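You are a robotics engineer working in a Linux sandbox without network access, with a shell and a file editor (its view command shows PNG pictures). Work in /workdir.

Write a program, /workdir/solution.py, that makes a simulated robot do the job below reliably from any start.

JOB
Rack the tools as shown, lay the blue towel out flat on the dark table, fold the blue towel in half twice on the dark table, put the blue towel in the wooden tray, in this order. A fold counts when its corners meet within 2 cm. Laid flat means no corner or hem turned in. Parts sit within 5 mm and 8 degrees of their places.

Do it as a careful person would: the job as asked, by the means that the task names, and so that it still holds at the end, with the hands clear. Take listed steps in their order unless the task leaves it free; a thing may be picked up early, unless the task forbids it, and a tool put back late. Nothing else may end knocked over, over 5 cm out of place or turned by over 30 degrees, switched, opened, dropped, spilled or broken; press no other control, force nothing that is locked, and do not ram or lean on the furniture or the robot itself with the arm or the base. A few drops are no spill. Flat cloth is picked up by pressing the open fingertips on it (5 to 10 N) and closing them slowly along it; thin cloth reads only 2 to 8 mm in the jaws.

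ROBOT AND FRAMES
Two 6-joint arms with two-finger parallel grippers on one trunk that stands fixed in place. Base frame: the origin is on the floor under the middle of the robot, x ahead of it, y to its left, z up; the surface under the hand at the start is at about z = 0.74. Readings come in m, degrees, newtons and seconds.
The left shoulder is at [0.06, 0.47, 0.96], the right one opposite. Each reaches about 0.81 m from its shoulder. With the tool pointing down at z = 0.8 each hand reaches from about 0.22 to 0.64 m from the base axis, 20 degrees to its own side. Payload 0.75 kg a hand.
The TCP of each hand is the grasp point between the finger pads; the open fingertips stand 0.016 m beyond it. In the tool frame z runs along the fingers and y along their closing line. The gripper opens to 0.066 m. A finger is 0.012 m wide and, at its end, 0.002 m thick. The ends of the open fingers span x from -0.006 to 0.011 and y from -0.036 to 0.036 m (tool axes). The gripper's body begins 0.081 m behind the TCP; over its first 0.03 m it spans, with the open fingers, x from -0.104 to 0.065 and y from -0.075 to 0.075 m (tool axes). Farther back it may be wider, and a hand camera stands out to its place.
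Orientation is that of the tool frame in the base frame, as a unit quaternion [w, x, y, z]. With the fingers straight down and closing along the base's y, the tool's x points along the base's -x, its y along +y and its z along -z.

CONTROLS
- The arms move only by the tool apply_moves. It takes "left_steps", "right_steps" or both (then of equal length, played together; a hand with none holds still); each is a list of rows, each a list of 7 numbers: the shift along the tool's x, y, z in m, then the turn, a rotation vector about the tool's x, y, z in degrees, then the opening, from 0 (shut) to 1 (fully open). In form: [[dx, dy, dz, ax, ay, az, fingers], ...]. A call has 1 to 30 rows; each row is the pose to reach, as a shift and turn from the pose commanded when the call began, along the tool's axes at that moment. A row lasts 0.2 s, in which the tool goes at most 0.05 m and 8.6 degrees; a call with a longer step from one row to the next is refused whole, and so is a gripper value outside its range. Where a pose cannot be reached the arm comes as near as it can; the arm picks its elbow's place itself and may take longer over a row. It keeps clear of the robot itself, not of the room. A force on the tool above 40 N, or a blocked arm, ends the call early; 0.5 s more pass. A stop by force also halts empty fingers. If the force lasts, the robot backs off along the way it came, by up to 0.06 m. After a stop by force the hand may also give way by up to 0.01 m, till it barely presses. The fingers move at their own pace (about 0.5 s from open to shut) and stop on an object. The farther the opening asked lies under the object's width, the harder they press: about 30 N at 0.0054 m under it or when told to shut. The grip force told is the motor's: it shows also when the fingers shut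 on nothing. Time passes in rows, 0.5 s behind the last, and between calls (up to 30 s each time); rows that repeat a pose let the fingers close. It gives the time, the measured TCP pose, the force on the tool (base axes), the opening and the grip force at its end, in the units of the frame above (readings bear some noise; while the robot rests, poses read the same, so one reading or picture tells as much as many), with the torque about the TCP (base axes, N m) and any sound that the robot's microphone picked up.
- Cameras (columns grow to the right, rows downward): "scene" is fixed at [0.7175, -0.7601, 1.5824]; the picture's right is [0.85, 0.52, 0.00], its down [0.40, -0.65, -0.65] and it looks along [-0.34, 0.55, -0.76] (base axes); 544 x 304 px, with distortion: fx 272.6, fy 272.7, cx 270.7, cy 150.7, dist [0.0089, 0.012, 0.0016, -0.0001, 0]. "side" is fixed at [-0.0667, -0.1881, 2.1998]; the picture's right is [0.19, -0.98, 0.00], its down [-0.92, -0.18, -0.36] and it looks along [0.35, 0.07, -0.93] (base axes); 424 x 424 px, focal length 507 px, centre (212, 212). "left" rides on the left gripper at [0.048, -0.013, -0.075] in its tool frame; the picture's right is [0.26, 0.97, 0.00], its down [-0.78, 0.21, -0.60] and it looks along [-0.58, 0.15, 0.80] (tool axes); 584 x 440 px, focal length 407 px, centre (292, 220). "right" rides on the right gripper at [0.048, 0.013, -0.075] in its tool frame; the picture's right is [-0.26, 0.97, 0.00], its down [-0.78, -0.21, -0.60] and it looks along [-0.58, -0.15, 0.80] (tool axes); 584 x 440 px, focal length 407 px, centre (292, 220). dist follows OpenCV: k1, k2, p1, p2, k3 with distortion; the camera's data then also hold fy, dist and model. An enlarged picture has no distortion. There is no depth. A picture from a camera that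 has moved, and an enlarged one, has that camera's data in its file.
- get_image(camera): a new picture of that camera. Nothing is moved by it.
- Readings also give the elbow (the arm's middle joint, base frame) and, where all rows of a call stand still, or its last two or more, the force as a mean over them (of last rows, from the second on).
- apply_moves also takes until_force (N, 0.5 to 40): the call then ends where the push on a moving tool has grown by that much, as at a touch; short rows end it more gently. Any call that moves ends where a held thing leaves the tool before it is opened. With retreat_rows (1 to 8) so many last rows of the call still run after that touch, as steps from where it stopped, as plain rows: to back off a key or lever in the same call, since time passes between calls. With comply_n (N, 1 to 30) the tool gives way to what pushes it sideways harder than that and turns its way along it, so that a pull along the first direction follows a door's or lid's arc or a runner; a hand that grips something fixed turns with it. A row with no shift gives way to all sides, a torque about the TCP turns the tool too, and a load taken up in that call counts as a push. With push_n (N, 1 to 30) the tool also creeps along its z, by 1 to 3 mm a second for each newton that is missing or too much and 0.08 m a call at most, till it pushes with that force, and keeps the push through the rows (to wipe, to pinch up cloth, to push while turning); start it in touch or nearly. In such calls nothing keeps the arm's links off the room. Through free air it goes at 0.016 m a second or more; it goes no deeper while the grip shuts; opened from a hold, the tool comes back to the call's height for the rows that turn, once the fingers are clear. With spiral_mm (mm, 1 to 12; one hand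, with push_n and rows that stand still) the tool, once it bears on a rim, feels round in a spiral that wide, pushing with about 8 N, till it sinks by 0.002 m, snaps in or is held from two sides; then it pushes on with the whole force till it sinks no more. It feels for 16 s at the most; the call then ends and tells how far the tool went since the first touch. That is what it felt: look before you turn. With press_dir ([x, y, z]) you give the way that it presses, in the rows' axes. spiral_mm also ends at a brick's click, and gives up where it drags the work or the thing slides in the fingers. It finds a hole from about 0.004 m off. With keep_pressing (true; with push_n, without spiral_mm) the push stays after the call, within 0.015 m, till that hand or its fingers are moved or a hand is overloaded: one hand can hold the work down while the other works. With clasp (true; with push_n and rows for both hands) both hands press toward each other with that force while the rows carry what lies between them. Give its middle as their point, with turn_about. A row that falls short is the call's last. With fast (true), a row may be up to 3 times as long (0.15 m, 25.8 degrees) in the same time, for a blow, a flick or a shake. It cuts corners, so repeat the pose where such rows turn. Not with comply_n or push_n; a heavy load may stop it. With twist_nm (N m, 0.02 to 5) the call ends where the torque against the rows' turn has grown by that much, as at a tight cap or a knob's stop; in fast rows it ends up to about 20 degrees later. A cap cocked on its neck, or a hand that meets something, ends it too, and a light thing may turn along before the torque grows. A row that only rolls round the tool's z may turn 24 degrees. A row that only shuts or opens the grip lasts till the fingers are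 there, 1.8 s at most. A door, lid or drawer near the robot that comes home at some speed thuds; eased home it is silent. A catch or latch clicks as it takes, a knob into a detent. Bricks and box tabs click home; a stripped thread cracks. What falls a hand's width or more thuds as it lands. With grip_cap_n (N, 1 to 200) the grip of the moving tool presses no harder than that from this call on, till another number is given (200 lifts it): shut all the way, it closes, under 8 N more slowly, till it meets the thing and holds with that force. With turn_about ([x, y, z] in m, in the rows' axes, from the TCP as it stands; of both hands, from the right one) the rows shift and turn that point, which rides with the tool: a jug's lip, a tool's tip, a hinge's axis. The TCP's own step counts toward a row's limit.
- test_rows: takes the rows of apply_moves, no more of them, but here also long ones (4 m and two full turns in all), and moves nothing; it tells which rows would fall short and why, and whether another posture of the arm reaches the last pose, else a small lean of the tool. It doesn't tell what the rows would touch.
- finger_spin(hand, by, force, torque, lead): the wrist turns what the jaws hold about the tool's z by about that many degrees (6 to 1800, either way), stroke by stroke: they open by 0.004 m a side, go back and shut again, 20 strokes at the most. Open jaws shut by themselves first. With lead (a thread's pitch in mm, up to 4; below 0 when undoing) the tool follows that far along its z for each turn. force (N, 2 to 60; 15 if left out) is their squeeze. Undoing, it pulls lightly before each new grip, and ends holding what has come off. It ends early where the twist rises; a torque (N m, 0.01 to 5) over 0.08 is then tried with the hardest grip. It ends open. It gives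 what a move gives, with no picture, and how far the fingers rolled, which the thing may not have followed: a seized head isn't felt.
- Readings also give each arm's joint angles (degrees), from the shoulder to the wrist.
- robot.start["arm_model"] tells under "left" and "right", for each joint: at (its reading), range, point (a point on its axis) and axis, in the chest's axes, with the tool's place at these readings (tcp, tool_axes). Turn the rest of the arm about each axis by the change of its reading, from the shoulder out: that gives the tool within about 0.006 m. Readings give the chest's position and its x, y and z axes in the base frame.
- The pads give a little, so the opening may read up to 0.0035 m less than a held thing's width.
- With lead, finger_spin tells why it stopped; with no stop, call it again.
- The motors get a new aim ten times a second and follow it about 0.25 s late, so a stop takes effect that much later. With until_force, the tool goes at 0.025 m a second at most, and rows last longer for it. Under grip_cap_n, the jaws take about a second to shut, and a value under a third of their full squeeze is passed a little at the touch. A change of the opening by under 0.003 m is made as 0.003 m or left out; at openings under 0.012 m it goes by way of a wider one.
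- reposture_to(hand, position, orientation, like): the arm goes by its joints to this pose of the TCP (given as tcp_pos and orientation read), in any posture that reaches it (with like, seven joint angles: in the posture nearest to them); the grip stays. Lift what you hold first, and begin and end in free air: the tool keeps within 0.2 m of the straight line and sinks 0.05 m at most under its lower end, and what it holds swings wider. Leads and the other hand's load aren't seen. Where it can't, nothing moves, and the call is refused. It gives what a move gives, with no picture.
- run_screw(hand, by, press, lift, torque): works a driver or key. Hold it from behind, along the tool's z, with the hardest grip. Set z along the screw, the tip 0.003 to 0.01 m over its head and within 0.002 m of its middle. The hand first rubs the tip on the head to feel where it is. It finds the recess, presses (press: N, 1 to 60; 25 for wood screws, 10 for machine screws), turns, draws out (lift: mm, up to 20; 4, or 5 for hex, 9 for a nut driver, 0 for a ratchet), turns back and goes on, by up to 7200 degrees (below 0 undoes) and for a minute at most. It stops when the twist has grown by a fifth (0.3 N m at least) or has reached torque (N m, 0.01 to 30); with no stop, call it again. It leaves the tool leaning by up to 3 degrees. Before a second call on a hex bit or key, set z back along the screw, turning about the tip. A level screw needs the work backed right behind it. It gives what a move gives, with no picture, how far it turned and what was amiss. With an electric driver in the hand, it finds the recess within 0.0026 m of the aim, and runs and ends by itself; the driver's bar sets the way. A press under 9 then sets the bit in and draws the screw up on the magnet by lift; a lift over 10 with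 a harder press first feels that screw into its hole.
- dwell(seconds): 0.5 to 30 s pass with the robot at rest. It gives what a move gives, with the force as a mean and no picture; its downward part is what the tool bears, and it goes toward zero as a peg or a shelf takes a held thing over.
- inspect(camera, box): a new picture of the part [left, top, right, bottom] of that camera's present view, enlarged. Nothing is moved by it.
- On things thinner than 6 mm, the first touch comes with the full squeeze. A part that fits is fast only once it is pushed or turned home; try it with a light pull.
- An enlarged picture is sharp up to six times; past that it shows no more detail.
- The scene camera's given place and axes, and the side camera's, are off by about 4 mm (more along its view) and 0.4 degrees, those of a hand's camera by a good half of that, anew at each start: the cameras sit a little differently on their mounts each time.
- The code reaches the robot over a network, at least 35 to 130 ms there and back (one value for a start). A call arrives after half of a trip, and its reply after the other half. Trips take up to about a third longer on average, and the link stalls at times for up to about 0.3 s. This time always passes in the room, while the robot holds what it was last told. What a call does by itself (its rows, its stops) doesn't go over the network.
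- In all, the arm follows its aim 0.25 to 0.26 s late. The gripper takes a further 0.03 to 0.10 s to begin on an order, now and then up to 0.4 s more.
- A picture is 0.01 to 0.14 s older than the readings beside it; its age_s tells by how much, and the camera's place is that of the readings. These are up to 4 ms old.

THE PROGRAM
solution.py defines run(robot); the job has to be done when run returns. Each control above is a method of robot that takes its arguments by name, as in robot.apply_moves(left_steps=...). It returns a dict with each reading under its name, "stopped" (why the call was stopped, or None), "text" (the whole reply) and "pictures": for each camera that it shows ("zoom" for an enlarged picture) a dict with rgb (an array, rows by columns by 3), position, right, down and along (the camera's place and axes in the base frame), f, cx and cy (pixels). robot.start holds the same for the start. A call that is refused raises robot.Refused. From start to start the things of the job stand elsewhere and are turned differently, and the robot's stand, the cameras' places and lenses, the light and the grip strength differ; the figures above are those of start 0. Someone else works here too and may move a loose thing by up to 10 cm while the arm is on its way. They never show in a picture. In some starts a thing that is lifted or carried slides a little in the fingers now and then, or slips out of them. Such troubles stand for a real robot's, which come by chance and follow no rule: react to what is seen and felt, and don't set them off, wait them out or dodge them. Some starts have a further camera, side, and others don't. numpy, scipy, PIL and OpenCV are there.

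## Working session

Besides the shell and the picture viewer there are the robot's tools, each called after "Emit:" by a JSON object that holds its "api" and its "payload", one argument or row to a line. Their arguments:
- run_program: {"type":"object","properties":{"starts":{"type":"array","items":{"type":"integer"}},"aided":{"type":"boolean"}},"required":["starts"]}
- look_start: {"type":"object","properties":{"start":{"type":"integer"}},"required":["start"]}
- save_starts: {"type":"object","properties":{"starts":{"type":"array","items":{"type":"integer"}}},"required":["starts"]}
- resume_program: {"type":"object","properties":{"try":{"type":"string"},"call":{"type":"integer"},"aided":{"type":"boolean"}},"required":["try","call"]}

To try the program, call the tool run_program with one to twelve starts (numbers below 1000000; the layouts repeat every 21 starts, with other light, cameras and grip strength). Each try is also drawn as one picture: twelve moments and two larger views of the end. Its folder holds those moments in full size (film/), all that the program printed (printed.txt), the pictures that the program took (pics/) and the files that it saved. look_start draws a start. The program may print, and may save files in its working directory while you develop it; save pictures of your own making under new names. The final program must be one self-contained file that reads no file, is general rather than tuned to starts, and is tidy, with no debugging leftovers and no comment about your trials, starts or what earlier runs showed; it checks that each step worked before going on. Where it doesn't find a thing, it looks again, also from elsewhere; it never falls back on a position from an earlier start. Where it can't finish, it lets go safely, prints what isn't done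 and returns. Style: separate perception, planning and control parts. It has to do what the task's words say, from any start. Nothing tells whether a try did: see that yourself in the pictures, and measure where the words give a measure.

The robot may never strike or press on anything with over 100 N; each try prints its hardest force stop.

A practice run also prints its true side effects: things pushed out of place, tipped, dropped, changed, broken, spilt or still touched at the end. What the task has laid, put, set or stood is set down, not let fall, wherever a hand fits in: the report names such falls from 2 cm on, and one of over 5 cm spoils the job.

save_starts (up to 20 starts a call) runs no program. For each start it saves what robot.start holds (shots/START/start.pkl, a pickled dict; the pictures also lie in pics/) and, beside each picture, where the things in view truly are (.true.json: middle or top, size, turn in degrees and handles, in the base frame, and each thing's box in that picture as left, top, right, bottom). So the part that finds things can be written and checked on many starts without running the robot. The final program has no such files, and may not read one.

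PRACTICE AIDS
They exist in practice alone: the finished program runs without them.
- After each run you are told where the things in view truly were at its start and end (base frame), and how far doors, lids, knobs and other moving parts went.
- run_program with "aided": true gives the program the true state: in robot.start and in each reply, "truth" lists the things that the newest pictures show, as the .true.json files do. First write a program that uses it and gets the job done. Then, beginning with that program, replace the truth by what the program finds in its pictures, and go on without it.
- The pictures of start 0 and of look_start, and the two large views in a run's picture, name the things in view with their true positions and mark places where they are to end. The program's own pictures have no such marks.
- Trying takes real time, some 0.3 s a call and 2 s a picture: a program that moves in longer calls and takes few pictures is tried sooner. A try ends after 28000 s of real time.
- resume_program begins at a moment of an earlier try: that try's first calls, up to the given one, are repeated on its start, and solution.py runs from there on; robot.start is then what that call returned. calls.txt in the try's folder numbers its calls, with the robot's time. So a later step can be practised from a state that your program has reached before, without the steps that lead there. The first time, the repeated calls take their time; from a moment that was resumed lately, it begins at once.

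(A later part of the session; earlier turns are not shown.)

```bash
cd /workdir; cat src/h_towel_plan.py src/g_planning.py; cat tools/csmoke.py
```

```text
# ======================================================================================
# Planning: where and how to work the towel
# ======================================================================================

PINCH_OPENING = 0.056
PACKET_OPENING, PACKET_DEPTH = 0.048, 0.033
CLOTH_SQUEEZE = 15.0
TIP_DEPTH = 0.040  # from a tip of the cloth to the middle of a pinch that closes toward it
SIDE_INSET, HEM_INSET = 0.022, 0.036  # from the short and the long edge to the middle of a pinch at a true corner
FINGER_HALF_WIDTH = 0.005
FOLD_INSET, OPEN_INSET = 0.008, 0.018  # from the strip's closed and its open edge to the pinches that make the second fold
RIDGE_DRAW = 0.010  # so far the pinch at the closed edge is drawn outward, which raises the ridge at the open one
TOP_SHORTER = (0.0035, 0.002)  # each fold lies so far from the middle, toward the half that comes to lie on top
TILT_CREEP = 0.00012  # for each degree of tilt, pressed fingers end so much farther out
BEFORE_TABLE = TABLE_FRONT - 0.04  # cloth that hangs here is wiped straight by the table's edge as it is drawn on
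AHEAD, LEFTWARD = np.eye(2)

# A posture on the cloth, and the side (along the tool's y) of the inner finger.
Pinch = namedtuple("Pinch", "posture inner cost")
# The yaws of the hands that hold the cloth, the way from the right one to the left, how far the cloth hangs down,
# and whether the two tips of each hand are to stay level.
Hang = namedtuple("Hang", "yaws apart drop upright")


def beyond_reach(planner, places, reach):
    return np.maximum(length(places - planner.model.shoulder[:2]) - reach, 0.0)


def plan_lane(planners, room):
    """A free strip along which the right hand can draw out the towel: where its tip is to end, and the direction."""
    x, y, angle = options(np.arange(0.33, 0.44, 0.01), np.arange(-0.12, 0.20, 0.01), np.arange(-60.0, -19.0, 5.0))
    tip, way = np.stack([x, y], -1), direction(angle)
    entry = tip - way * ((x - BEFORE_TABLE) / way[:, 0])[:, None]
    strip = entry[:, None] + np.linspace(0.0, 1.0, 14)[:, None] * (tip + 0.39 * way - entry)[:, None]
    cost = np.maximum(0.10 - room.distance(at_height(strip, TABLE_Z), ["base plate"]), 0.0).max(-1)
    cost += 2.0 * (beyond_reach(planners["right"], entry, 0.70) + beyond_reach(planners["right"], strip[:, -1], 0.66)
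                   + beyond_reach(planners["left"], tip + 0.06 * way, 0.58))
    best = np.argmin(cost + 0.01 * np.abs(angle + 45.0) / 20 + 0.05 * length(tip - [0.36, 0.04]))
    return tip[best], way[best]


def plan_spot(planners, room):
    """Middle of the place for the flat towel, whose long edges run along the table's front edge."""
    centre = np.stack(options(np.arange(0.405, 0.426, 0.005), np.arange(-0.20, 0.16, 0.005)), -1)
    half = np.array([TOWEL_SHORT, TOWEL_LONG]) / 2
    cost = 2.0 * room.crowding(centre - 0.02 * AHEAD, half + 0.02 * AHEAD, 0.04) + 0.4 * room.crowding(centre, half, 0.10)
    for hand in HANDS:
        hold = centre + (half - 0.025) * [1.0, SIDE[hand]]
        cost += (beyond_reach(planners[hand], hold, 0.56) / 0.15) ** 2 + 0.5 * room.crowding(hold, 0.0, 0.10, over=0.85)
    return centre[np.argmin(cost + 0.2 * length(centre - [0.42, -0.02]) + 25.0 * np.maximum(0.415 - centre[:, 0], 0.0))]


def plan_run(planners, room, y):
    """How far out the hanging towel may touch down, to be drawn toward the robot from there."""
    x = np.arange(0.50, 0.605, 0.01)
    middle = np.stack([x, 0 * x + y], -1)
    cost = np.maximum.accumulate(room.crowding(middle, (0.01, TOWEL_LONG / 2), 0.04))
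    cost += sum(3.0 * beyond_reach(planners[hand], middle + SIDE[hand] * 0.16 * LEFTWARD, 0.65) for hand in HANDS)
    return x[np.argmin(cost - x)]


def ridge_choices(planner, place, along, slack):
    """Postures for a pinch that raises a ridge about along this way, with the lower corners of the fingers at the place."""
    flip, off, tilt = options((0.0, 180.0), np.unique(np.linspace(-slack, slack, 5)), np.arange(-45.0, 46.0, 3.0))
    yaw = bearing(along) + flip + off
    poses = tool_at(at_height(place - TILT_CREEP * tilt[:, None] * direction(yaw), CLOTH_Z), attitude(yaw, tilt))
    poses = Pose(poses.p - poses.R[..., 0] * FINGER_HALF_WIDTH * np.clip(tilt / 4, -1.0, 1.0)[:, None], poses.R)
    ranking = planner.ranked(poses, (tilt / 30) ** 2 + np.abs(off) / 8, gap=0.006, most=100, opening=PINCH_OPENING, touch_table=True, other=False)
    return [Pinch(choice.posture, 1.0, choice.cost) for choice in ranking]


def plan_ridge(planners, far_place, near_place):
    """Which hand is to pinch at the far place, and a Pinch for each hand (or None)."""
    along = unit(far_place - near_place)
    plans = [(far, choose_together(planners, {far: ridge_choices(planners[far], far_place, along, 0.0),
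                                              OTHER[far]: ridge_choices(planners[OTHER[far]], near_place, along, 24.0)}, 0.024)) for far in HANDS]
    return min(plans, key=lambda plan: sum(pinch.cost for pinch in plan[1].values()) if plan[1] else np.inf)


def pinch_choices(planner, places, inward, cost=0.0, later_turn=0.0, slack=25.0, anchored=False, onward=0.0, z=CLOTH_Z, **how):
    """Postures for a pinch at one of the places that closes about along the inward way, the best first.

    The fingers start either side of the place and meet there; if anchored, they meet where the inner one starts.
    The hand has to be able to go on by the onward shift.
    """
    places, inward = np.atleast_2d(places), np.atleast_2d(inward)
    index, flip, off, tilt = options(np.arange(len(places)), (-90.0, 90.0), np.unique(np.linspace(-slack, slack, 11)), np.arange(-24.0, 43.0, 6.0))
    closing = bearing(inward)[index] + off
    follow = direction(closing) * anchored * PINCH_OPENING / 2 + onward
    creep = direction(closing + flip) * TILT_CREEP * tilt[:, None]
    poses = tool_at(at_height(places[index] - creep, z), attitude(closing + flip, tilt))
    roll = wrap(closing + flip - planner.model.heading(places[index]))
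    cost = (np.broadcast_to(cost, len(places))[index] + np.abs(off) / 20 + np.abs(tilt) / 30 + np.abs(roll) / 200
            + np.maximum(np.maximum(np.abs(roll), np.abs(roll + later_turn)) - 110.0, 0.0) / 20)
    fine = planner.usable(Pose(poses.p + at_height(follow, 0.0), poses.R))[1] > 0
    fine &= places[index, 0] - np.abs(direction(closing)[:, 0]) * PINCH_OPENING / 2 > TABLE_FRONT + 0.008
    return [Pinch(choice.posture, -np.sign(flip[choice.index]), choice.cost)
            for choice in planner.ranked(poses, np.where(fine, cost, np.inf), gap=0.006, most=40, opening=PINCH_OPENING, touch_table=True, **how)]


def grip_at(corner):
    """Place and inward way of a pinch at this end of a long edge. It closes along the short edge, so that this hangs straight."""
    short_edge = across(corner.long_edge) * np.sign(across(corner.long_edge) @ corner.inward)
    return corner.place + SIDE_INSET * corner.long_edge + HEM_INSET * short_edge, short_edge


def plan_pinches(planners, places, **how):
    """A Pinch for each hand at its (places, inward ways[, cost, later turn]), or None."""
    return choose_together(planners, {hand: pinch_choices(planners[hand], *place, **how) for hand, place in places.items()})


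def hold_choices(planner, place, yaw, like, slack, upright, roll):
    """Postures with the fingertips at the place, at about this yaw and much like the posture given.

    If upright, both tips are level. The wrist rolls no farther than so much, since a full turn would twist the cloth.
    """
    axes = planner.model.forward(like).R
    pointing = turn(2, upright * (yaw - yaw_of(axes))) @ axes[:, 2]
    off, toward, angle = options(np.linspace(-slack, slack, 7), (0.0, 180.0) if upright else np.arange(-80.0, 81.0, 20.0), np.arange(0.0, 100.0, 6.0))
    poses = tool_at(place, tipped(yaw + off, toward + (yaw + off if upright else planner.model.heading(place)), angle))
    cost = np.abs(off) / 15 + angle / 40 + length(poses.R[:, :, 2] - pointing) * 2.0
    cost[np.abs(planner.model.inverse(poses)[:, 5] - like[5]) > roll] = np.inf
    return planner.ranked(poses, cost, gap=0.005, most=60, touch_table=True, other=False)


def plan_holds(planners, places, yaws, like, upright=False):
    """Postures in which the hands hold the cloth at these places, much like the postures given."""
    for gap, *how in ((0.024, 10.0, upright, 220.0), (0.016, 10.0, False, 220.0), (0.012, 60.0, False, 220.0), (0.012, 60.0, False, 360.0)):
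        found = choose_together(planners, {hand: hold_choices(planners[hand], places[hand], yaw, like[hand], *how) for hand, yaw in yaws.items()}, gap)
        if found is not None:
            return {hand: choice.posture for hand, choice in found.items()}
    note("no hold", places, yaws)  #DEV
    raise Trouble("the arms cannot hold the towel there")


def carrying_paths(planners, starts, goals, splits=2):
    """Paths for the hands that hold the cloth. The distance between two hands changes evenly, and the arms keep apart."""
    models = {hand: planners[hand].model for hand in goals}
    paths = {hand: models[hand].glide(starts[hand], goal) for hand, goal in goals.items()}
    if len(goals) == 1:
        return paths
    t, half = np.linspace(0.0, 1.0, PATH_POINTS)[:, None], PATH_POINTS // 2
    tools = {hand: models[hand].forward(paths[hand]) for hand in HANDS}
    left, right = (tools[hand].p + tools[hand].R @ FINGERTIP for hand in HANDS)
    span = unit(left - right) * ((1 - t) * length(left[0] - right[0]) + t * length(left[-1] - right[-1]))
    tips = {hand: (left + right + SIDE[hand] * span) / 2 for hand in HANDS}
    paths = {hand: models[hand].glide(starts[hand], goals[hand], tips[hand] - tools[hand].R @ FINGERTIP) for hand in HANDS}
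    gaps = planners["left"].gap_to_other(paths["left"], paths["right"])
    if not splits or gaps.min() > min(gaps[0], gaps[-1], 0.014) - 0.002:
        return paths
    halfway = plan_holds(planners, {hand: tips[hand][half] for hand in HANDS}, {hand: yaw_of(tools[hand].R[half]) for hand in HANDS},
                         {hand: paths[hand][half] for hand in HANDS})
    first, second = (carrying_paths(planners, *ends, splits - 1) for ends in ((starts, halfway), (halfway, goals)))
    return {hand: np.concatenate([first[hand], second[hand][1:]])[::2] for hand in HANDS}


def plan_packet(planners, room):
    """Where the middle of the second fold is to lie, for the right hand to take the folded towel from there."""
    fold = np.stack(options([0.485], np.arange(-0.10, 0.06, 0.005)), -1)
    cost = room.crowding(fold - 0.13 * AHEAD, (0.13, 0.075), 0.04)
    return fold[np.argmin(cost + (beyond_reach(planners["right"], fold, 0.57) / 0.10) ** 2 + 0.5 * np.abs(fold[:, 1]))]


# ======================================================================================
# Planning: free space, postures and routes
# ======================================================================================

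class Solid:
    """An upright block with rounded edges; with no half sizes it is a cylinder."""

    def __init__(self, centre, top, half=(0.0, 0.0), yaw=0.0, radius=0.0):
        self.centre, self.top, self.half = np.array(centre[:2], float), top, np.array(half)
        self.axes, self.radius = turn(2, yaw)[:2, :2], radius

    def rim(self):
        return self.centre + (square_rim(9) * 2.0 * self.half) @ self.axes.T

    def ground_distance(self, points):
        return box_distance((points[..., :2] - self.centre) @ self.axes, self.half) - self.radius

    def distance(self, points):
        aside, above = self.ground_distance(points), points[..., 2] - self.top
        return np.hypot(np.maximum(aside, 0.0), np.maximum(above, 0.0)) + np.minimum(np.maximum(aside, above), 0.0)


class Room:
    """The things that the arms have to keep clear of, by name."""

    def __init__(self):
        self.solids = {"base plate": [Solid((0.0, 0.0), 0.835, (0.185, 0.61))]}
        self.wall_y = 0.65

    def distance(self, points, ignore=()):
        nearest = self.wall_y - points[..., 1]
        for name, solids in self.solids.items():
            for solid in solids if name not in ignore else ():
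                nearest = np.minimum(nearest, solid.distance(points))
        return nearest

    def crowding(self, centre, half, margin, over=TABLE_Z):
        """A cost for rectangles on the table: 1 for each thing above that height that they just touch, 0 beyond the margin."""
        cost = np.zeros(len(centre))
        for name, solids in self.solids.items():
            gaps = [np.full(len(centre), margin)]
            for solid in solids if name != "base plate" else ():
                if solid.top > over:
                    gaps.append(box_distance(solid.rim() - centre[:, None], half).min(-1) - solid.radius)
            cost += (1.0 - np.min(gaps, 0) / margin) ** 2
        return cost


SAG = 0.015  # how far under its path a travelling hand may hang

Choice = namedtuple("Choice", "index posture cost")


class Planner:
    """Chooses postures and routes for one arm. Postures are true joint angles, paths are arrays of them."""

    FINGERS = 2 * len(FINGER_BALLS)

    def __init__(self, arm, other_arm, room):
        self.arm, self.model, self.other_arm, self.room = arm, arm.model, other_arm, room
        self.load = np.zeros((0, 4))

    def clearance(self, q, opening=None, ignore=(), touch_table=False, other=None, sag=0.0, loaded=True):
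        """The least gap between the arm, with its load, and anything else, if it passes over the things lower by the sag.

        The other arm counts at its present posture, at the one given, or with other=False not at all.
        """
        centres, radii = self.model.balls(q, self.arm.grip if opening is None else opening)
        above_table = centres[..., 2] - radii - TABLE_Z
        gaps = np.minimum(self.room.distance(centres - sag * UP, ignore) - radii, 1.0)
        first = self.FINGERS if touch_table else 0
        gaps = np.minimum(gaps.min(-1), above_table[..., first:].min(-1))
        if loaded and len(self.load):
            tool = self.model.forward(q)
            load = tool.p[..., None, :] + self.load[:, :3] @ np.swapaxes(tool.R, -1, -2)
            gaps = np.minimum(gaps, (self.room.distance(load - sag * UP, ignore) - self.load[:, 3]).min(-1))
        if other is not False:
            gaps = np.minimum(gaps, self.gap_to_other(q, self.other_arm.joints if other is None else other))
        return gaps

    def gap_to_other(self, q, other):
        centres, radii = self.model.balls(q, self.arm.grip)
        theirs, their_radii = self.other_arm.model.balls(other, self.other_arm.grip)
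        squares = (centres ** 2).sum(-1)[..., None] + (theirs ** 2).sum(-1)[..., None, :] - 2.0 * centres @ np.swapaxes(theirs, -1, -2)
        return (np.sqrt(np.abs(squares)) - radii[:, None] - their_radii).min((-1, -2)) - 0.012

    def usable(self, poses):
        """Postures for the poses, and their ease; a nearly straight wrist counts as uneasy."""
        q = self.model.inverse(poses)
        return q, np.minimum(self.model.ease(q), np.abs(q[..., 4]) - 10.0)

    def ranked(self, poses, cost, gap=0.03, most=1, **how):
        """The cheapest of the poses that the arm reaches with room to spare."""
        q, ease = self.usable(poses)
        cost = cost + 0.1 * np.maximum(12.0 - ease, 0.0)
        order, free = np.array([i for i in np.argsort(cost) if ease[i] > 0 and cost[i] < np.inf], int), []
        for part in np.array_split(order, len(order) // 60 + 1):
            if len(free) < most:
                free += list(part[self.clearance(q[part], **how) >= gap])
        return [Choice(i, q[i], cost[i]) for i in free[:most]]

    def choose(self, poses, cost, gap=0.03, **how):
        return next(iter(self.ranked(poses, cost, gap, **how)), None)

    def is_smooth(self, path):
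        ease = self.model.ease(path)
        return ease.min() > min(ease[0], 0.0) - 3.0 and np.abs(np.diff(path, axis=0)).max() < 20.0

    def route(self, goal, gap=0.03, **how):
        """A path to the goal posture: straight if that is free, else over the things or round by the shoulder."""
        start = self.arm.command
        a, b = self.model.forward(start).p, self.model.forward(goal).p
        t = np.linspace(0.0, 1.0, 2 * PATH_POINTS)
        ends = np.minimum(self.clearance(np.array([start, goal]), sag=SAG, **how), gap) - 0.004
        best = None
        for height, inward in ((0.0, 0.0), (0.95, 0.0), (1.02, 0.0), (1.10, 0.0), (1.02, 0.1), (1.10, 0.15), (1.2, 0.1)):
            up_a, up_b = (at_height(p, max(p[2], height)) for p in (a, b))
            middle = (up_a + up_b) / 2
            corners = np.array([a, up_a, middle + inward * at_height(unit((self.model.shoulder - middle)[:2]), 0.0), up_b, b])
            along = np.append(0.0, np.cumsum(length(np.diff(corners, axis=0)) + 1e-5))
            points = np.stack([np.interp(t * along[-1], along, c) for c in corners.T], -1)
            turning = np.clip((t * along[-1] - 0.6 * along[1]) / (0.4 * along[3] + 0.6 * (along[4] - along[1])), 0.0, 1.0)
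            path = self.model.glide(start, goal, points, turning)
            if not self.is_smooth(path):
                path = np.linspace(start, goal, len(t))
            needed = np.minimum(gap - 0.004, np.minimum(ends[0] + 0.25 * length(points - a), ends[1] + 0.25 * length(points - b)))
            spare = (self.clearance(path, sag=SAG, **how) - needed).min()
            if spare >= 0:
                return path
            if best is None or spare > best[0]:
                best = spare, path
        if best is None or best[0] < -0.6 * gap:
            raise Trouble("the %s arm finds no free way" % self.arm.hand)
        return best[1]

    def sight_gap(self, target, sights, ignore):
        """By how much the lines from the target in these directions miss the things and the other arm."""
        points = target + np.arange(0.035, 0.25, 0.02)[:, None, None] * sights
        centres, radii = self.other_arm.model.balls(self.other_arm.joints, self.other_arm.width)
        return np.minimum(self.room.distance(points, ignore), (length(points[..., None, :] - centres) - radii).min(-1)).min(0)

    def viewpoint(self, target, distance, pitch=15.0, yaw=None, avoid=(), subject=None, other=None):
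        """A posture that shows the target about so; None if out of reach.

        Sights near those to avoid cost more, and if the things to be seen are named, so do sights that others block.
        """
        heading = self.model.heading(target)
        yaws, pitches, distances = options(heading + np.arange(-120, 121, 15), np.arange(-5, 71, 5), np.array([0.85, 1.0, 1.2, 1.5, 1.9]) * distance)
        poses = self.model.looking_at(target, yaws, pitches, distances)
        cost = np.abs(pitches - pitch) / 12 + np.abs(distances / distance - 1.0) * 3 + np.abs(wrap(yaws - (heading if yaw is None else yaw))) / 90
        sights = unit(poses.p + poses.R @ self.model.mount.p - target)
        for place in avoid:
            cost += 6.0 * np.maximum(1.0 - length(sights - unit(place - target)) / 0.45, 0.0)
        if subject is not None:
            cost += (np.maximum(0.025 - self.sight_gap(target, sights, subject), 0.0) / 0.008) ** 2
        found = self.choose(poses, cost, gap=0.04, opening=MAX_OPENING, other=other)
        return None if found is None else found[1]


def choose_together(planners, choices, gap=0.012):
    """One of its choices for each hand: the cheapest that keep the arms apart. None if there are none."""
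    if not all(choices.values()):
        return None
    if len(choices) == 1:
        return {hand: ranking[0] for hand, ranking in choices.items()}
    pairs = sorted(product(choices["left"], choices["right"]), key=lambda pair: pair[0].cost + pair[1].cost)
    for first in range(0, len(pairs), 100):
        part = pairs[first:first + 100]
        apart = planners["left"].gap_to_other(*(np.array([choice.posture for choice in side]) for side in zip(*part))) >= gap
        if apart.any():
            return dict(zip(HANDS, part[np.argmax(apart)]))
    return None


import sys,os,time,traceback
from fake import Fake
from lay import things
import numpy as np
src=open('/workdir/solution.py').read()
for n in map(int,sys.argv[1:]) if len(sys.argv)>1 else range(21):
    d=f'/tmp/smoke_start{n}';os.makedirs(d,exist_ok=True);os.chdir(d)
    g={'__name__':'sol'};exec(compile(src,'solution.py','exec'),g);globals().update({k:v for k,v in g.items() if k not in ('__name__','sys','os','src','n')})
    g['VAR'].update(along=.025,inset=.018,tent=.015,span=0.,draw=.018,over=.006,tray=((-.16,.20),(-.08,.195),(-.01,.11),(.04,.04),(.06,.025)));g['TowelMap0']=g['TowelMap'];g['corners']=g['spread_of']=g['corners_now']=lambda *r:'';g['way_to_stripe']=lambda *a:None
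    class Syn(TowelMap):
        def __init__(s,c,size,ang):
            s.chart=chart=Chart((0.20,-0.90),(1.0,0.55),0.0015);P=chart.places();s.ax=turn(2,ang)[:2,:2].T;L=(P-c)@s.ax.T;s.views=[]
            s.mask=(np.abs(L)<np.array(size)/2).all(-1)&(P[...,0]>.258);s.seen=np.ones(chart.shape,bool);s.whiteness=((L[...,1]%.044)<.01)*1.*s.mask
            s.area=s.mask.sum()*chart.step**2;s.found=True;s.outline=chart.place(max(cv2.findContours(s.mask.astype(np.uint8),cv2.RETR_EXTERNAL,cv2.CHAIN_APPROX_NONE)[0],key=len)[:,0,::-1]);s.centre=P[s.mask].mean(0)
        def stripes_near(s,p): return s.ax[0]
    class Blind:
        def __init__(s,*a): pass
        found=True;outline=np.array([[.47,0]])
        def edge_from(s,p,w): return p+.03*w
        def outer_corner(s,w): return np.array([.47,c[1]+w[1]*.185])
    g['TowelMap']=Blind
    F=Fake(n);b=Body(F);T=things(n%21);T.update(things(n%21+21) if n%21<19 else {});X=Things(b);b.room.wall_y=T['dark tableT']['top'][1]+.74
    for k in ('stand','tray','leaflet'):
        t=T.get(NAMES[k])
        if t and 'yaw' in t: X.put(k,Pose(at_height(t['centre'],TABLE_Z),turn(2,t['yaw'])))
    for k in PARTS: X.put(k,seat_of(k,X.poses))
    if 'spoon rest' in T: t=T['spoon rest'];b.room.solids['spoon rest']=[Solid(t['centre'],TABLE_Z+REST_TOP,(.05,.016),t['yaw'])]
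    GAP=[1];play0=b.play
    def play(rows,*a,**k):
        gp=b.planners['left'].gap_to_other(*[rows.get(h,b.arms[h].command[None]) for h in HANDS]).min();GAP[0]=min(GAP[0],gp)
        if gp<.008 and os.environ.get("V"): print(round(gp,3),[x.name for x in traceback.extract_stack()][-6:-1])
        return play0(rows,*a,**k)
    b.play=play
    W=TowelWork(b,None);c=plan_spot(b.planners,b.room);pk=plan_packet(b.planners,b.room);e=np.array([.445,c[1]]);out=[n,c.round(3),'crowd %.2f'%b.room.crowding(c[None],np.array([.1325,.1825]),.02)[0],pk.round(2)];S=(.365,.265)
    def far():
        m=Syn(c,S,90);H=[h for h in m.hems_from_corners() if h.ends[0].place[0]>c[0]];m.hems_from_corners=lambda:H;m.hems_on_outline=lambda:[];return W.lay_by_hem(m,c)
    def wing(sg):
        m=Syn(c,S,90);a=np.array([.31,c[1]-sg*.07]);e=np.array([.52,c[1]+sg*.2]);w=unit(e-a);i=across(w)*-sg
        m.hems_from_corners=lambda:[Hem([Corner(a,unit(w+i),w,.5),Corner(e,unit(i-w),-w,2.)],length(e-a))];m.hems_on_outline=lambda:[];return W.lay_by_hem(m,c)
    def dbl():
        tip,way=plan_lane(b.planners,b.room);W.trailing_corner=lambda t,w:Corner(tip+.01*way,way,way,.5);W.lay_doubled(Syn(np.array(T['blue towel']['centre'][:2]),(.17,.14),20),c)
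    def tray(sg): W.into_tray(Syn(pk-[.095,0],(.19,.14),5*sg),tray_of(T))
    def cover():
        vs=W.views_round(c,HANDS);ch=Chart(c-[.15,.2],c+[.15,.2],.004);out.append('cover %.3f'%np.max([v.coverage(ch,.742,.5)>0 for v in vs],0).mean())
    for name,f in (('map',cover),('dbl',dbl),('w+',lambda:wing(1)),('w-',lambda:wing(-1)),('near',lambda:W.lay_by_hem(Syn(c,S,90),c)),('far',far),('pull',lambda:W.pull_in(Syn(c-[.11,0],S,90),c)),('f1',lambda:W.fold_sheet(Syn(c,S,90),e)),
                   ('f2',lambda:W.fold_strip(Syn(e-.068*AHEAD,(.37,.136),90),pk)),('t+',lambda:tray(1)),('t-',lambda:tray(-1))):
        t=F.t
        if os.environ.get('ONLY') and name not in os.environ['ONLY'].split(): continue
        try: W.park(*HANDS);GAP[0]=1;r=f();out.append('%s %.0f gap %.0f%s'%(name,F.t-t,GAP[0]*1e3,' FALSE' if r is False else ''))
        except Exception as ex:
            out.append('%s %r@%s'%(name,ex,[x.name for x in traceback.extract_tb(ex.__traceback__)][-3:]));b.set_grips(dict.fromkeys(HANDS,.06))
            if not isinstance(ex,(Slip,Trouble)): traceback.print_exc(limit=-1);sys.exit()
    print(*out,[l.split()[1] for l in open('o.txt') if l.startswith(' way')],flush=True)
```

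```bash
cd /workdir; cat src/e_towel_sight.py src/m_control.py
```

```text
# ======================================================================================
# Perception: the towel
# ======================================================================================

TOWEL_LONG, TOWEL_SHORT = 0.365, 0.265
TOWEL_DIAGONAL = float(np.hypot(TOWEL_LONG, TOWEL_SHORT))
FLAT_SIZE = np.array([0.379, 0.279])  # of the flat towel's outline in a map
CLOTH_Z = TABLE_Z + 0.002
ROUGH = 2.0  # the flaw of a hem's end that is no true corner


def disc(radius):
    return cv2.getStructuringElement(cv2.MORPH_ELLIPSE, (2 * int(round(radius)) + 1,) * 2)


def largest_part(mask):
    labels, count = ndimage.label(mask)
    return labels == 1 + np.argmax(np.bincount(labels.ravel())[1:]) if count else mask > 0


def warmth(view):
    """Logarithm of red over blue at each pixel."""
    rgb = cv2.GaussianBlur(view.rgb.astype(np.float32), (0, 0), 0.6) + 8.0
    return np.log(rgb[..., 0] / rgb[..., 2])


def blue_part(view):
    rgb = cv2.GaussianBlur(view.rgb.astype(np.float32), (0, 0), 1.0)
    blue = (warmth(view) < -0.1) & (rgb[..., 2] > rgb[..., 1]) & (rgb[..., 2] > 35)
    return cv2.morphologyEx(blue.astype(np.uint8), cv2.MORPH_OPEN, disc(1))


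def cloth_part(view, distance):
    """Pixels of the towel where it lies about so far off against the table, and how white each pixel is (0 to 1)."""
    per_metre = view.K[0, 0] / distance
    blue, warm = blue_part(view), warmth(view)
    body = cv2.morphologyEx(blue, cv2.MORPH_CLOSE, disc(0.008 * per_metre))
    near = cv2.dilate(body, disc(0.010 * per_metre))
    stripes = (cv2.erode(body - blue, disc(1)) & view.clear) > 0
    ground = ((cv2.dilate(near, disc(0.015 * per_metre)) - near) & view.clear) > 0
    if stripes.sum() < 20 or ground.sum() < 20:
        return body, np.zeros_like(warm)
    white = np.median(warm[stripes])
    pale = warm < (white + np.median(warm[ground])) / 2
    darkest = cv2.erode(cv2.GaussianBlur(warm, (0, 0), 1.0), disc(0.009 * per_metre))
    return (cv2.morphologyEx(body | (near & pale), cv2.MORPH_OPEN, disc(1)),
            np.clip((warm - darkest) / np.maximum(white - darkest, 0.08), 0.0, 1.0))


def way_to_stripe(views, place, way):
    """How far along the way from this place the nearest white stripe lies; None if none shows."""
    steps = np.arange(-0.05, 0.05, 0.0005)
    spots = at_height(place + steps[:, None, None] * way + np.linspace(-0.008, 0.012, 6)[:, None] * across(way), CLOTH_Z)
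    view = max(views, key=lambda v: v.sees(spots).mean())
    profile = view.sample(warmth(view), view.project(spots)[0]).mean(1)
    ridge = ndimage.gaussian_filter1d(profile, 5.0) - ndimage.gaussian_filter1d(profile, 25.0)
    best = np.argmax(ridge * (np.abs(steps) < 0.021))
    return steps[best] if view.sees(spots[max(best - 20, 0):best + 20]).mean() > 0.9 and abs(steps[best]) < 0.02 else None


Tip = namedtuple("Tip", "place inward angle")
Corner = namedtuple("Corner", "place inward long_edge flaw")
Hem = namedtuple("Hem", "ends length")
Rectangle = namedtuple("Rectangle", "centre axes size")


class TowelMap:
    """The towel's outline on the table, from one or more views."""

    def __init__(self, views, z=CLOTH_Z, chart=Chart((0.20, -0.90), (1.0, 0.55), 0.0015)):
        self.views, self.chart = views, chart
        votes, weights = np.zeros((2,) + chart.shape, np.float32)
        self.whiteness, best = np.zeros((2,) + chart.shape, np.float32)
        places = chart.places()
        for view in views:
            height = view.pose.p[2] - z
            weight = view.coverage(chart, z, 0.5) * (height ** 2 / (height ** 2 + length(places - view.pose.p[:2]) ** 2)) ** 4
            cloth, whiteness = cloth_part(view, 1.15 * height)
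            votes += weight * view.flatten(cloth * 255, chart, z) / 255.0
            self.whiteness[weight > best] = view.flatten(whiteness, chart, z)[weight > best]
            best = np.maximum(best, weight)
            weights += weight
        self.seen = weights > 0
        self.mask = ndimage.binary_fill_holes(largest_part(votes > 0.55 * weights))
        self.area = self.mask.sum() * chart.step ** 2
        self.found = self.area > 0.001
        if self.found:
            contour = max(cv2.findContours(self.mask.astype(np.uint8), cv2.RETR_EXTERNAL, cv2.CHAIN_APPROX_NONE)[0], key=len)
            self.outline = chart.place(contour[:, 0, ::-1])
            self.centre = places[self.mask].mean(0)

    def unseen_rim(self):
        """Places next to the outline that no view shows."""
        rim = cv2.dilate(self.mask.astype(np.uint8), disc(5)) > 0
        return self.chart.place(np.argwhere(rim & ~self.seen))

    def around(self, places, radius=0.03):
        """Within the radius of each place: the share of cloth, the way toward it and the share that is seen."""
        offsets = (np.argwhere(disc(8)) - 8) * radius / 8
        spots = np.asarray(places)[..., None, :] + offsets
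        cloth = self.chart.sample(self.mask, spots)
        return cloth.mean(-1), unit(cloth @ offsets), self.chart.sample(self.seen, spots).mean(-1)

    def tips(self):
        """The pointed places of the outline that are in full view, sharpest first."""
        share, inward, seen = self.around(self.outline)
        share = ndimage.gaussian_filter1d(share, 1.5, mode="wrap")
        peaks = (share == ndimage.minimum_filter1d(share, int(0.04 / self.chart.step), mode="wrap")) & (share < 0.42) & (seen > 0.8)
        return sorted((Tip(self.outline[i], inward[i], 360.0 * share[i]) for i in np.flatnonzero(peaks)), key=lambda c: c.angle)

    def tip_near(self, place, reach):
        return min((c for c in self.tips() if length(c.place - place) < reach), key=lambda c: length(c.place - place), default=None)

    def stripes_near(self, place):
        """The direction of the stripes on the cloth round this place."""
        chart = Chart.around(place, 0.045, 0.001)
        inside = cv2.erode((self.chart.sample(self.mask, chart.places()) > 0.9).astype(np.uint8), disc(3))
        total = 0j
        for view in self.views:
            shade = cv2.GaussianBlur(view.flatten(warmth(view), chart, CLOTH_Z), (0, 0), 1.0)
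            slope = np.gradient(shade, axis=0) + 1j * np.gradient(shade, axis=1)
            total += (slope ** 2)[(inside & cv2.erode(view.coverage(chart).astype(np.uint8), disc(3))) > 0].sum()
        return across(direction(np.degrees(np.angle(total)) / 2))

    def corner(self, tip):
        """The tip as a corner of the towel. Its flaw is under 1 if it looks like a true one that lies flat."""
        first = np.argmin(length(self.outline - tip.place))
        middles, edges, crooked = [], [], []
        for step in (1, -1):
            run = self.outline[(first + step * np.arange(45)) % len(self.outline)]
            run = run[np.abs(length(run - tip.place) - 0.029) < 0.021]
            if len(run) < 5:
                return Corner(tip.place, tip.inward, across(tip.inward), np.inf)
            middles.append(run.mean(0))
            edge = np.linalg.svd(run - middles[-1])[2][0]
            edges.append(edge * np.sign(edge @ (middles[-1] - tip.place)))
            crooked.append(np.std(run @ across(edge)))
        normals = across(np.array(edges))
        meeting = np.linalg.lstsq(normals, (normals * middles).sum(1), rcond=None)[0]
        stripes = self.stripes_near(tip.place + 0.035 * tip.inward)
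        skew = np.abs(normals @ stripes)
        flaws = (abs(edges[0] @ edges[1]) / 0.3, skew.min() / 0.25, length(meeting - tip.place) / 0.008, max(crooked) / 0.0018)
        return Corner(meeting if flaws[2] < 1 else tip.place, unit(edges[0] + edges[1]), edges[np.argmin(skew)], max(flaws))

    def corners(self):
        return [self.corner(tip) for tip in self.tips()]

    def stripes_follow(self, start, end):
        """The share of this line on which the stripes run along it."""
        chart = Chart(np.minimum(start, end) - 0.04, np.maximum(start, end) + 0.04, 0.002)
        shade = ndimage.gaussian_filter(self.chart.sample(self.whiteness, chart.places()), 1.0)
        slope = (np.gradient(shade, axis=0) + 1j * np.gradient(shade, axis=1)) / complex(*across(unit(end - start)))
        grain = ndimage.gaussian_filter(slope ** 2 * ndimage.binary_erosion(self.chart.sample(self.mask, chart.places()) > 0.5, disc(2)), 5.0)
        return np.mean(chart.sample(np.cos(np.angle(grain)) * (grain != 0), np.linspace(start, end, 20)) > 0.7)

    def rough_end(self, tip, way, inward):
        """A corner that stands for this crumpled tip, where a long edge ends that runs this way with the cloth inward of it."""
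        along, depth = np.array([way, inward]) @ (self.outline - tip).T
        beside = depth[(np.abs(along + 0.022) < 0.006) & (np.abs(depth) < 0.05)]
        return Corner(tip + inward * (beside.min() - 0.004 if len(beside) else 0.0), unit(inward - way), -way, ROUGH)

    def hems_from_corners(self):
        """Long edges that lie uppermost all the way from a true corner to another tip."""
        hems = []
        for corner, end in permutations(self.corners(), 2):
            way, span = unit(end.place - corner.place), length(end.place - corner.place)
            if corner.flaw <= min(1.6, end.flaw) and 0.27 < span < TOWEL_LONG + 0.03 and corner.long_edge @ way > 0.9:
                inward = across(way) * np.sign(across(way) @ corner.inward)
                if self.stripes_follow(corner.place + 0.035 * (inward + way), end.place + 0.025 * inward - 0.08 * way) > 0.6:
                    true = end.flaw < 1.3 and end.long_edge @ way < -0.9 and end.inward @ inward > 0
                    hems.append(Hem([corner, end if true else self.rough_end(end.place, way, inward)], span))
        return hems

    def hems_on_outline(self):
        """The stretches of the outline where a long edge lies open: a stripe runs along it at a set depth."""
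        rim = ndimage.gaussian_filter1d(self.outline, 2.0, axis=0, mode="wrap")
        along = unit(np.roll(rim, -5, 0) - np.roll(rim, 5, 0))
        inward = across(along) * np.sign(self.chart.sample(self.mask, rim + 0.006 * across(along)).mean() - 0.5)
        depths = np.arange(0.001, 0.028, 0.001)
        white = self.chart.sample(self.whiteness, rim[:, None] + depths[:, None] * inward[:, None]) > 0.5
        deepest = (white * depths).max(1)
        corners = [c for c in self.corners() if c.flaw < 1.3]
        hems = []
        for low, high in ((0.0015, 0.008), (0.0095, 0.018)):
            good = ndimage.median_filter((deepest > low) & (deepest < high), 25, mode="wrap")
            order = np.roll(np.arange(len(rim)), -np.argmin(good))
            for (part,) in ndimage.find_objects(ndimage.label(good[order])[0]):
                run = order[part]
                if len(run) < 60:
                    continue
                ends = []
                for piece in (run[:24], run[:-25:-1]):
                    edge = unit(rim[piece[-1]] - rim[piece[6]])
                    rough = Corner(rim[piece[0]], unit(edge + unit(inward[piece[6:]].mean(0))), edge, ROUGH)
                    ends.append(next((c for c in corners if length(c.place - rough.place) < 0.035 and c.long_edge @ edge > 0.9), rough))
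                line = np.concatenate([[ends[0].place], rim[run[20:-20:10]], [ends[1].place]])
                hems.append(Hem(ends, length(np.diff(line, axis=0)).sum()))
        return hems

    def gaps(self, places):
        """How far these places are from the outline."""
        return length(np.asarray(places)[..., None, :] - self.outline).min(-1)

    def misfit(self, size):
        """How far the outline is from being a rectangle of this size, the longer side first."""
        box = self.rectangle()
        return max(np.abs(box.size - size).max(), self.gaps(box.centre + (square_rim(21) * box.size) @ box.axes).max())

    def share(self):
        """How much of the flat towel's area shows."""
        return self.area / FLAT_SIZE.prod()

    def unevenness(self):
        """Under 1 if the whole towel shows, with straight edges and four square corners."""
        return max((1.0 - self.share()) / 0.045, self.misfit(FLAT_SIZE) / 0.0155)

    def outer_corner(self, way):
        return self.outline[np.argmax(self.outline @ way)]

    def middle_line(self, place, way):
        """The middle of the cloth on the line through this place."""
        steps = np.arange(-0.25, 0.25, 0.001)
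        line = place + steps[:, None] * way
        cloth = self.chart.sample(self.mask, line[:, None] + np.linspace(-0.015, 0.015, 7)[:, None] * across(way)).mean(1)
        return cloth @ line / cloth.sum()

    def edge_from(self, place, way):
        """Where the cloth ends on the way from this place."""
        steps = np.arange(0.0005, 0.1, 0.001)
        return place + way * 0.001 * self.chart.sample(self.mask, place + steps[:, None] * way).sum()

    def middle_from_stripe(self, way):
        """How far along the way the towel's middle line lies from the stripe next to it."""
        found = [way_to_stripe(self.views, self.middle_line(self.centre + side * across(way), way), way) for side in np.linspace(-0.1, 0.1, 7)]
        return np.clip(-np.median([step for step in found if step is not None] or 0.0), -0.004, 0.004)

    def rectangle(self):
        """The smallest rectangle round the outline; its first axis is the longer one."""
        centre, size, angle = cv2.minAreaRect(self.outline.astype(np.float32))
        if size[0] < size[1]:
            size, angle = size[::-1], angle + 90.0
        return Rectangle(np.array(centre), turn(2, angle)[:2, :2].T, np.array(size))


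# ======================================================================================
# Control: moving the arms
# ======================================================================================

NO_CAP = 200.0  # the grip cap that leaves the full squeeze
SLACK = np.array([0.12, 0.85, 0.37, 0.1, 0.15, 0.1])  # how far each joint's friction lets it trail its command, either way
JOINT_STIFFNESS = 4.0  # N m a degree
TOOL_STIFFNESS = 800.0  # N a metre, upward


class Arm:
    """What is known of one arm: its model, the joint angles last commanded and the latest readings."""

    def __init__(self, hand, start):
        self.hand = hand
        self.model = ArmModel(hand, start)
        self.take_readings(start)
        self.command = self.joints
        self.command_known = True
        self.slack, self.sag = np.zeros((2, 6))
        self.grip = self.width

    def take_readings(self, reply):
        w, x, y, z = reply[self.hand + "_orientation"]
        self.read = Pose(np.array(reply[self.hand + "_tcp_pos"]), Rotation.from_quat([x, y, z, w]).as_matrix())
        self.angles = [float(angle) for angle in reply[self.hand + "_joint angles"]]
        self.force = np.array(reply.get(self.hand + "_mean force", reply[self.hand + "_force"]))
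        self.width = reply[self.hand + "_gripper_width"]
        self.squeeze = reply[self.hand + "_finger_force"]

    @property
    def joints(self):
        return self.model.true_joints(self.read, self.angles)

    @property
    def command(self):
        """The true joint angles that the arm would have without the sag and friction of its joints."""
        return self._sent + self.model.errors[:6]

    @command.setter
    def command(self, q):
        self._sent = q - self.model.errors[:6]

    @property
    def pose(self):
        """Where the tool truly is."""
        return self.model.forward(self.joints)

    @property
    def aim(self):
        return self.model.forward(self.command)

    @property
    def fingertip(self):
        return self.pose.p + self.pose.R @ FINGERTIP

    def allowing_for_lag(self, target):
        """The aim that brings the tool to the target if it keeps its present lag."""
        pose, aim = self.pose, self.aim
        return Pose(target.p + aim.p - pose.p, aim.R @ pose.R.T @ target.R)

    def take_commands(self, path):
        """Note the commands that were just run. Over short moves the sag is averaged, since each ends a little off by chance."""
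        weight = 1.0 if np.abs(path[-1] - self.command).max() > 4.0 else 0.75
        for step in np.diff(np.vstack([self.command, path]), axis=0):
            self.slack = np.clip(self.slack + step, -SLACK, SLACK)
        self.command = path[-1]
        self.sag += weight * (self.command - self.slack - self.joints - self.sag)

    def leading(self, target):
        """Commands that take up the joints' slack at once and then lead the tool straight to the target."""
        path = self.model.straight(self.joints, target)
        way = path[-1] - (self.command - self.slack - self.sag)
        return np.vstack([self.command, path + self.sag + np.where(np.abs(way) > 0.06, np.sign(way) * SLACK, self.slack)])

    def give_under(self, force):
        """How far the commands have to run ahead of the joints for a push of this force straight down."""
        heights = self.model.forward(self.joints + 0.01 * np.vstack([np.zeros(6), np.eye(6)])).p[:, 2]
        return force * (heights[0] - heights[1:]) / np.radians(0.01) / JOINT_STIFFNESS

    def rows(self, path, grips):
        p, R = self.model.forward(self._sent)
        poses = self.model.forward(path - self.model.errors[:6])
        shifts, turns = (poses.p - p) @ R, to_rotvec(R.T @ poses.R)
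        return np.column_stack([shifts, turns, np.clip(grips / MAX_OPENING, 0.0, 1.0)]).tolist()


def eased(count):
    """Fractions of a way for so many rows, with a gentle start and end."""
    speed = np.minimum(np.minimum(np.arange(count) + 1, count - np.arange(count)), 2.5)
    return np.cumsum(speed) / speed.sum()


def resampled(path, fractions):
    return np.stack([np.interp(fractions, np.linspace(0.0, 1.0, len(path)), column) for column in path.T], -1)


class Body:
    """Both arms and the cameras. All poses and angles are true ones; the readings' errors are dealt with here."""

    ROW_TIME = 0.2

    def __init__(self, robot):
        self.robot = robot
        self.room = Room()
        self.arms = {hand: Arm(hand, robot.start) for hand in HANDS}
        self.models = {hand: arm.model for hand, arm in self.arms.items()}
        self.planners = {hand: Planner(self.arms[hand], self.arms[OTHER[hand]], self.room) for hand in HANDS}
        self.fixed_cameras = [name for name in robot.start["pictures"] if name not in HANDS]
        self.reply = robot.start

    def _call(self, name, **arguments):
        self.reply = getattr(self.robot, name)(**arguments)
        for arm in self.arms.values():
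            arm.take_readings(self.reply)

    def look(self, camera, box=None):
        """A new view, or this part of it enlarged, with the robot's own parts marked as blocked."""
        if box is None:
            picture = self.robot.get_image(camera=camera)["pictures"][camera]
        else:
            picture = self.robot.inspect(camera=camera, box=box)["pictures"]["zoom"]
        view = View(picture, self.models[camera], self.arms[camera].width) if camera in HANDS else View(picture)
        for hand, arm in self.arms.items():
            if hand != camera:
                view.hide_balls(*arm.model.balls(arm.joints, arm.width))
        return view

    def wait(self, seconds):
        self._call("dwell", seconds=seconds)

    def play(self, rows, grips=None, **how):
        """Run rows of joint angles, the same number for each hand. Returns whether all of them were run."""
        count = len(next(iter(rows.values())))
        grips = {hand: np.broadcast_to((grips or {}).get(hand, self.arms[hand].grip), count) for hand in rows}
        for part in np.array_split(np.arange(count), -(-count // 30)):
            steps = {hand + "_steps": self.arms[hand].rows(rows[hand][part], grips[hand][part]) for hand in rows}
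            self._call("apply_moves", **steps, **how)
            cut_short = bool(self.reply["stopped"]) or any("out of reach" in key for key in self.reply)
            for hand in rows:
                arm = self.arms[hand]
                arm.grip = float(grips[hand][part[-1]])
                arm.take_commands(rows[hand][part])
                if cut_short:
                    arm.command, arm.command_known, arm.sag = arm.joints, False, np.zeros(6)
                elif "push_n" in how:
                    aim = arm.aim
                    way = aim.R @ how.get("press_dir", (0.0, 0.0, 1.0))
                    crept = way * ((arm.pose.p - aim.p) @ way + 0.003)
                    arm.command, arm.command_known = arm.model.inverse(Pose(aim.p + crept, aim.R)), False
            if cut_short:
                return False
        return True

    def follow(self, paths, speed=0.2, hold=0, grips=None, **how):
        """Lead the hands along their paths in step, at this speed at the most, and stay for some rows."""
        fine = np.linspace(0.0, 1.0, 129)
        costs = np.full(128, 1e-4)
        for hand, path in paths.items():
            q = resampled(path, fine)
            p, R = self.models[hand].forward(q)
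            costs = np.max([costs, length(np.diff(p, axis=0)) / (speed * self.ROW_TIME), np.abs(np.diff(q, axis=0)).max(1) / 12.0,
                            length(to_rotvec(np.swapaxes(R[:-1], 1, 2) @ R[1:])) / 7.8], 0)
        count = int(np.ceil(costs.sum()))
        while np.diff(eased(count), prepend=0.0).max() * costs.sum() > 1.0:
            count += 1
        stations = np.interp(np.append(eased(count), [1.0] * hold) * costs.sum(), np.append(0.0, np.cumsum(costs)), fine)
        return self.play({hand: resampled(path, stations) for hand, path in paths.items()}, grips, **how)

    def glide(self, goals, speed=0.2, hold=0, grips=None):
        """Go straight to these postures."""
        paths = {hand: self.models[hand].glide(self.arms[hand].command, goal) for hand, goal in goals.items()}
        return self.follow(paths, speed, hold, grips)

    def travel(self, goals, speed=0.2, hold=0, grips=None, gap=0.03, **how):
        """Go to these postures by free routes; both arms at once if they keep clear of each other that way."""
        for hand in goals:
            self.regain_command(hand)
        if len(goals) == 2:
            paths = {hand: self.planners[hand].route(goal, gap, other=False, **how) for hand, goal in goals.items()}
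            apart = [self.planners["left"].clearance(paths["left"], other=other, **how) for other in (paths["right"], False)]
            if (apart[0] >= np.minimum(apart[1], min(apart[0][0], apart[0][-1], 0.03))).all():
                return self.follow(paths, speed, hold, grips)
        order = sorted(goals, key=lambda hand: -self.planners[hand].clearance(goals[hand], **how))
        return all([self.follow({hand: self.planners[hand].route(goals[hand], gap, **how)}, speed, hold, grips) for hand in order])

    def shift(self, aims, speed=0.1, hold=0, grips=None, **how):
        """Move the aims straight to poses nearby."""
        paths = {hand: self.models[hand].straight(self.arms[hand].command, aim) for hand, aim in aims.items()}
        for hand, path in paths.items():
            if np.abs(np.diff(path, axis=0)).max() > 20.0:
                paths[hand] = self.models[hand].glide(self.arms[hand].command, path[-1])
        return self.follow(paths, speed, hold, grips, **how)

    def lift(self, hands, height, speed=0.1, **how):
        """Raise the hands by this height, or by as much of it as their joints allow."""
        aims = {}
        for hand in hands:
            arm = self.arms[hand]
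            ease = arm.model.ease(arm.model.straight(arm.command, raised(arm.aim, height)))
            aims[hand] = raised(arm.aim, height * np.cumprod(ease[1:] > min(ease[0], 0.0) - 1.0).mean())
        return self.shift(aims, speed, **how)

    def settle(self, targets, speed=0.08, **how):
        """Move so that the tools, not just their aims, come to the targets."""
        return self.shift({hand: self.arms[hand].allowing_for_lag(t) for hand, t in targets.items()}, speed, 1, **how)

    def steer(self, hand, target, speed=0.08):
        """Bring the tool straight to a target nearby, as exactly as the joints' friction allows."""
        return self.follow({hand: self.arms[hand].leading(target)}, speed, 1)

    def home_in(self, hand, target, tolerance):
        """Come down to just over the target, and try for a while to get plumb over it within the tolerance."""
        for count, height in enumerate((0.009, 0.0045, 0.004, 0.0035, 0.003, 0.003)):
            if count < 2 or length((self.arms[hand].pose.p - target.p)[:2]) > tolerance:
                self.steer(hand, raised(target, height))
                miss(self, hand, raised(target, height))  #DEV

    def sink(self, hand, goal, force, beyond=0.0):
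        """Go plumb down to the goal or so far beyond, pushing with up to this force or till something clicks; then ease off.

        Returns how far over the goal the tool stays, and whether there was a click.
        """
        arm, push, click = self.arms[hand], 0.0, False
        for _ in range(25):
            height, more = arm.pose.p[2] - goal.p[2], min(4.0, force + 0.5 - push)
            if click or push >= force or height < 0.0015 - beyond:
                break
            if push > 2.5:
                plumb = 0.6 * (arm.model.inverse(raised(goal, height)) - arm.joints)
                went = self.follow({hand: np.array([arm.command, arm.command + plumb + arm.give_under(more)])}, 0.08, 1)
            else:
                push, more = push / 2, min(more, TOOL_STIFFNESS * (height + beyond))
                went = self.steer(hand, raised(goal, height - more / TOOL_STIFFNESS))
            push = max(push + more - TOOL_STIFFNESS * (height - (arm.pose.p[2] - goal.p[2])), 0.0) * went
            click = "snap" in (self.reply.get("heard") or "")
            miss(self, hand, goal, 'push %.0f' % push)  #DEV
            if not went:
                break
        if push > 2.5:
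            self.follow({hand: np.array([arm.command, arm.command - arm.give_under(np.clip(arm.force[2], 0.0, push))])}, 0.08, 1)
            miss(self, hand, goal, 'eased')  #DEV
        return arm.pose.p[2] - goal.p[2], click

    def set_grips(self, grips, rows=1, **how):
        """Open or shut the fingers evenly over so many rows, the arms at rest."""
        t = np.arange(1, rows + 1) / rows
        ramps = {hand: self.arms[hand].grip + t * (grip - self.arms[hand].grip) for hand, grip in grips.items()}
        return self.play({hand: np.tile(self.arms[hand].command, (rows, 1)) for hand in grips}, ramps, **how)

    def pushing(self, hands, force, way=-UP):
        """What a call needs to push with this force: one hand this way, two hands each along its fingers."""
        first, *others = hands
        return {"push_n": force} if others else {"push_n": force, "press_dir": (self.arms[first].aim.R.T @ way).tolist()}

    def press(self, hands, force, rows, way=-UP, **how):
        """Creep on till the tools push with that force."""
        return self.set_grips({hand: self.arms[hand].grip for hand in hands}, rows, **self.pushing(hands, force, way), **how)

    def regain_command(self, hand):
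        """In free air, give the arm an absolute pose again after a call that ended at an unknown one."""
        arm = self.arms[hand]
        if not arm.command_known:
            pose = raised(arm.read, 0.008)
            x, y, z, w = Rotation.from_matrix(pose.R).as_quat()
            try:
                self._call("reposture_to", hand=hand, position=pose.p.tolist(), orientation=[w, x, y, z], like=arm.angles)
            except self.robot.Refused:
                return
            arm.command, arm.command_known = arm.model.inverse(pose) + arm.model.errors[:6], True
```

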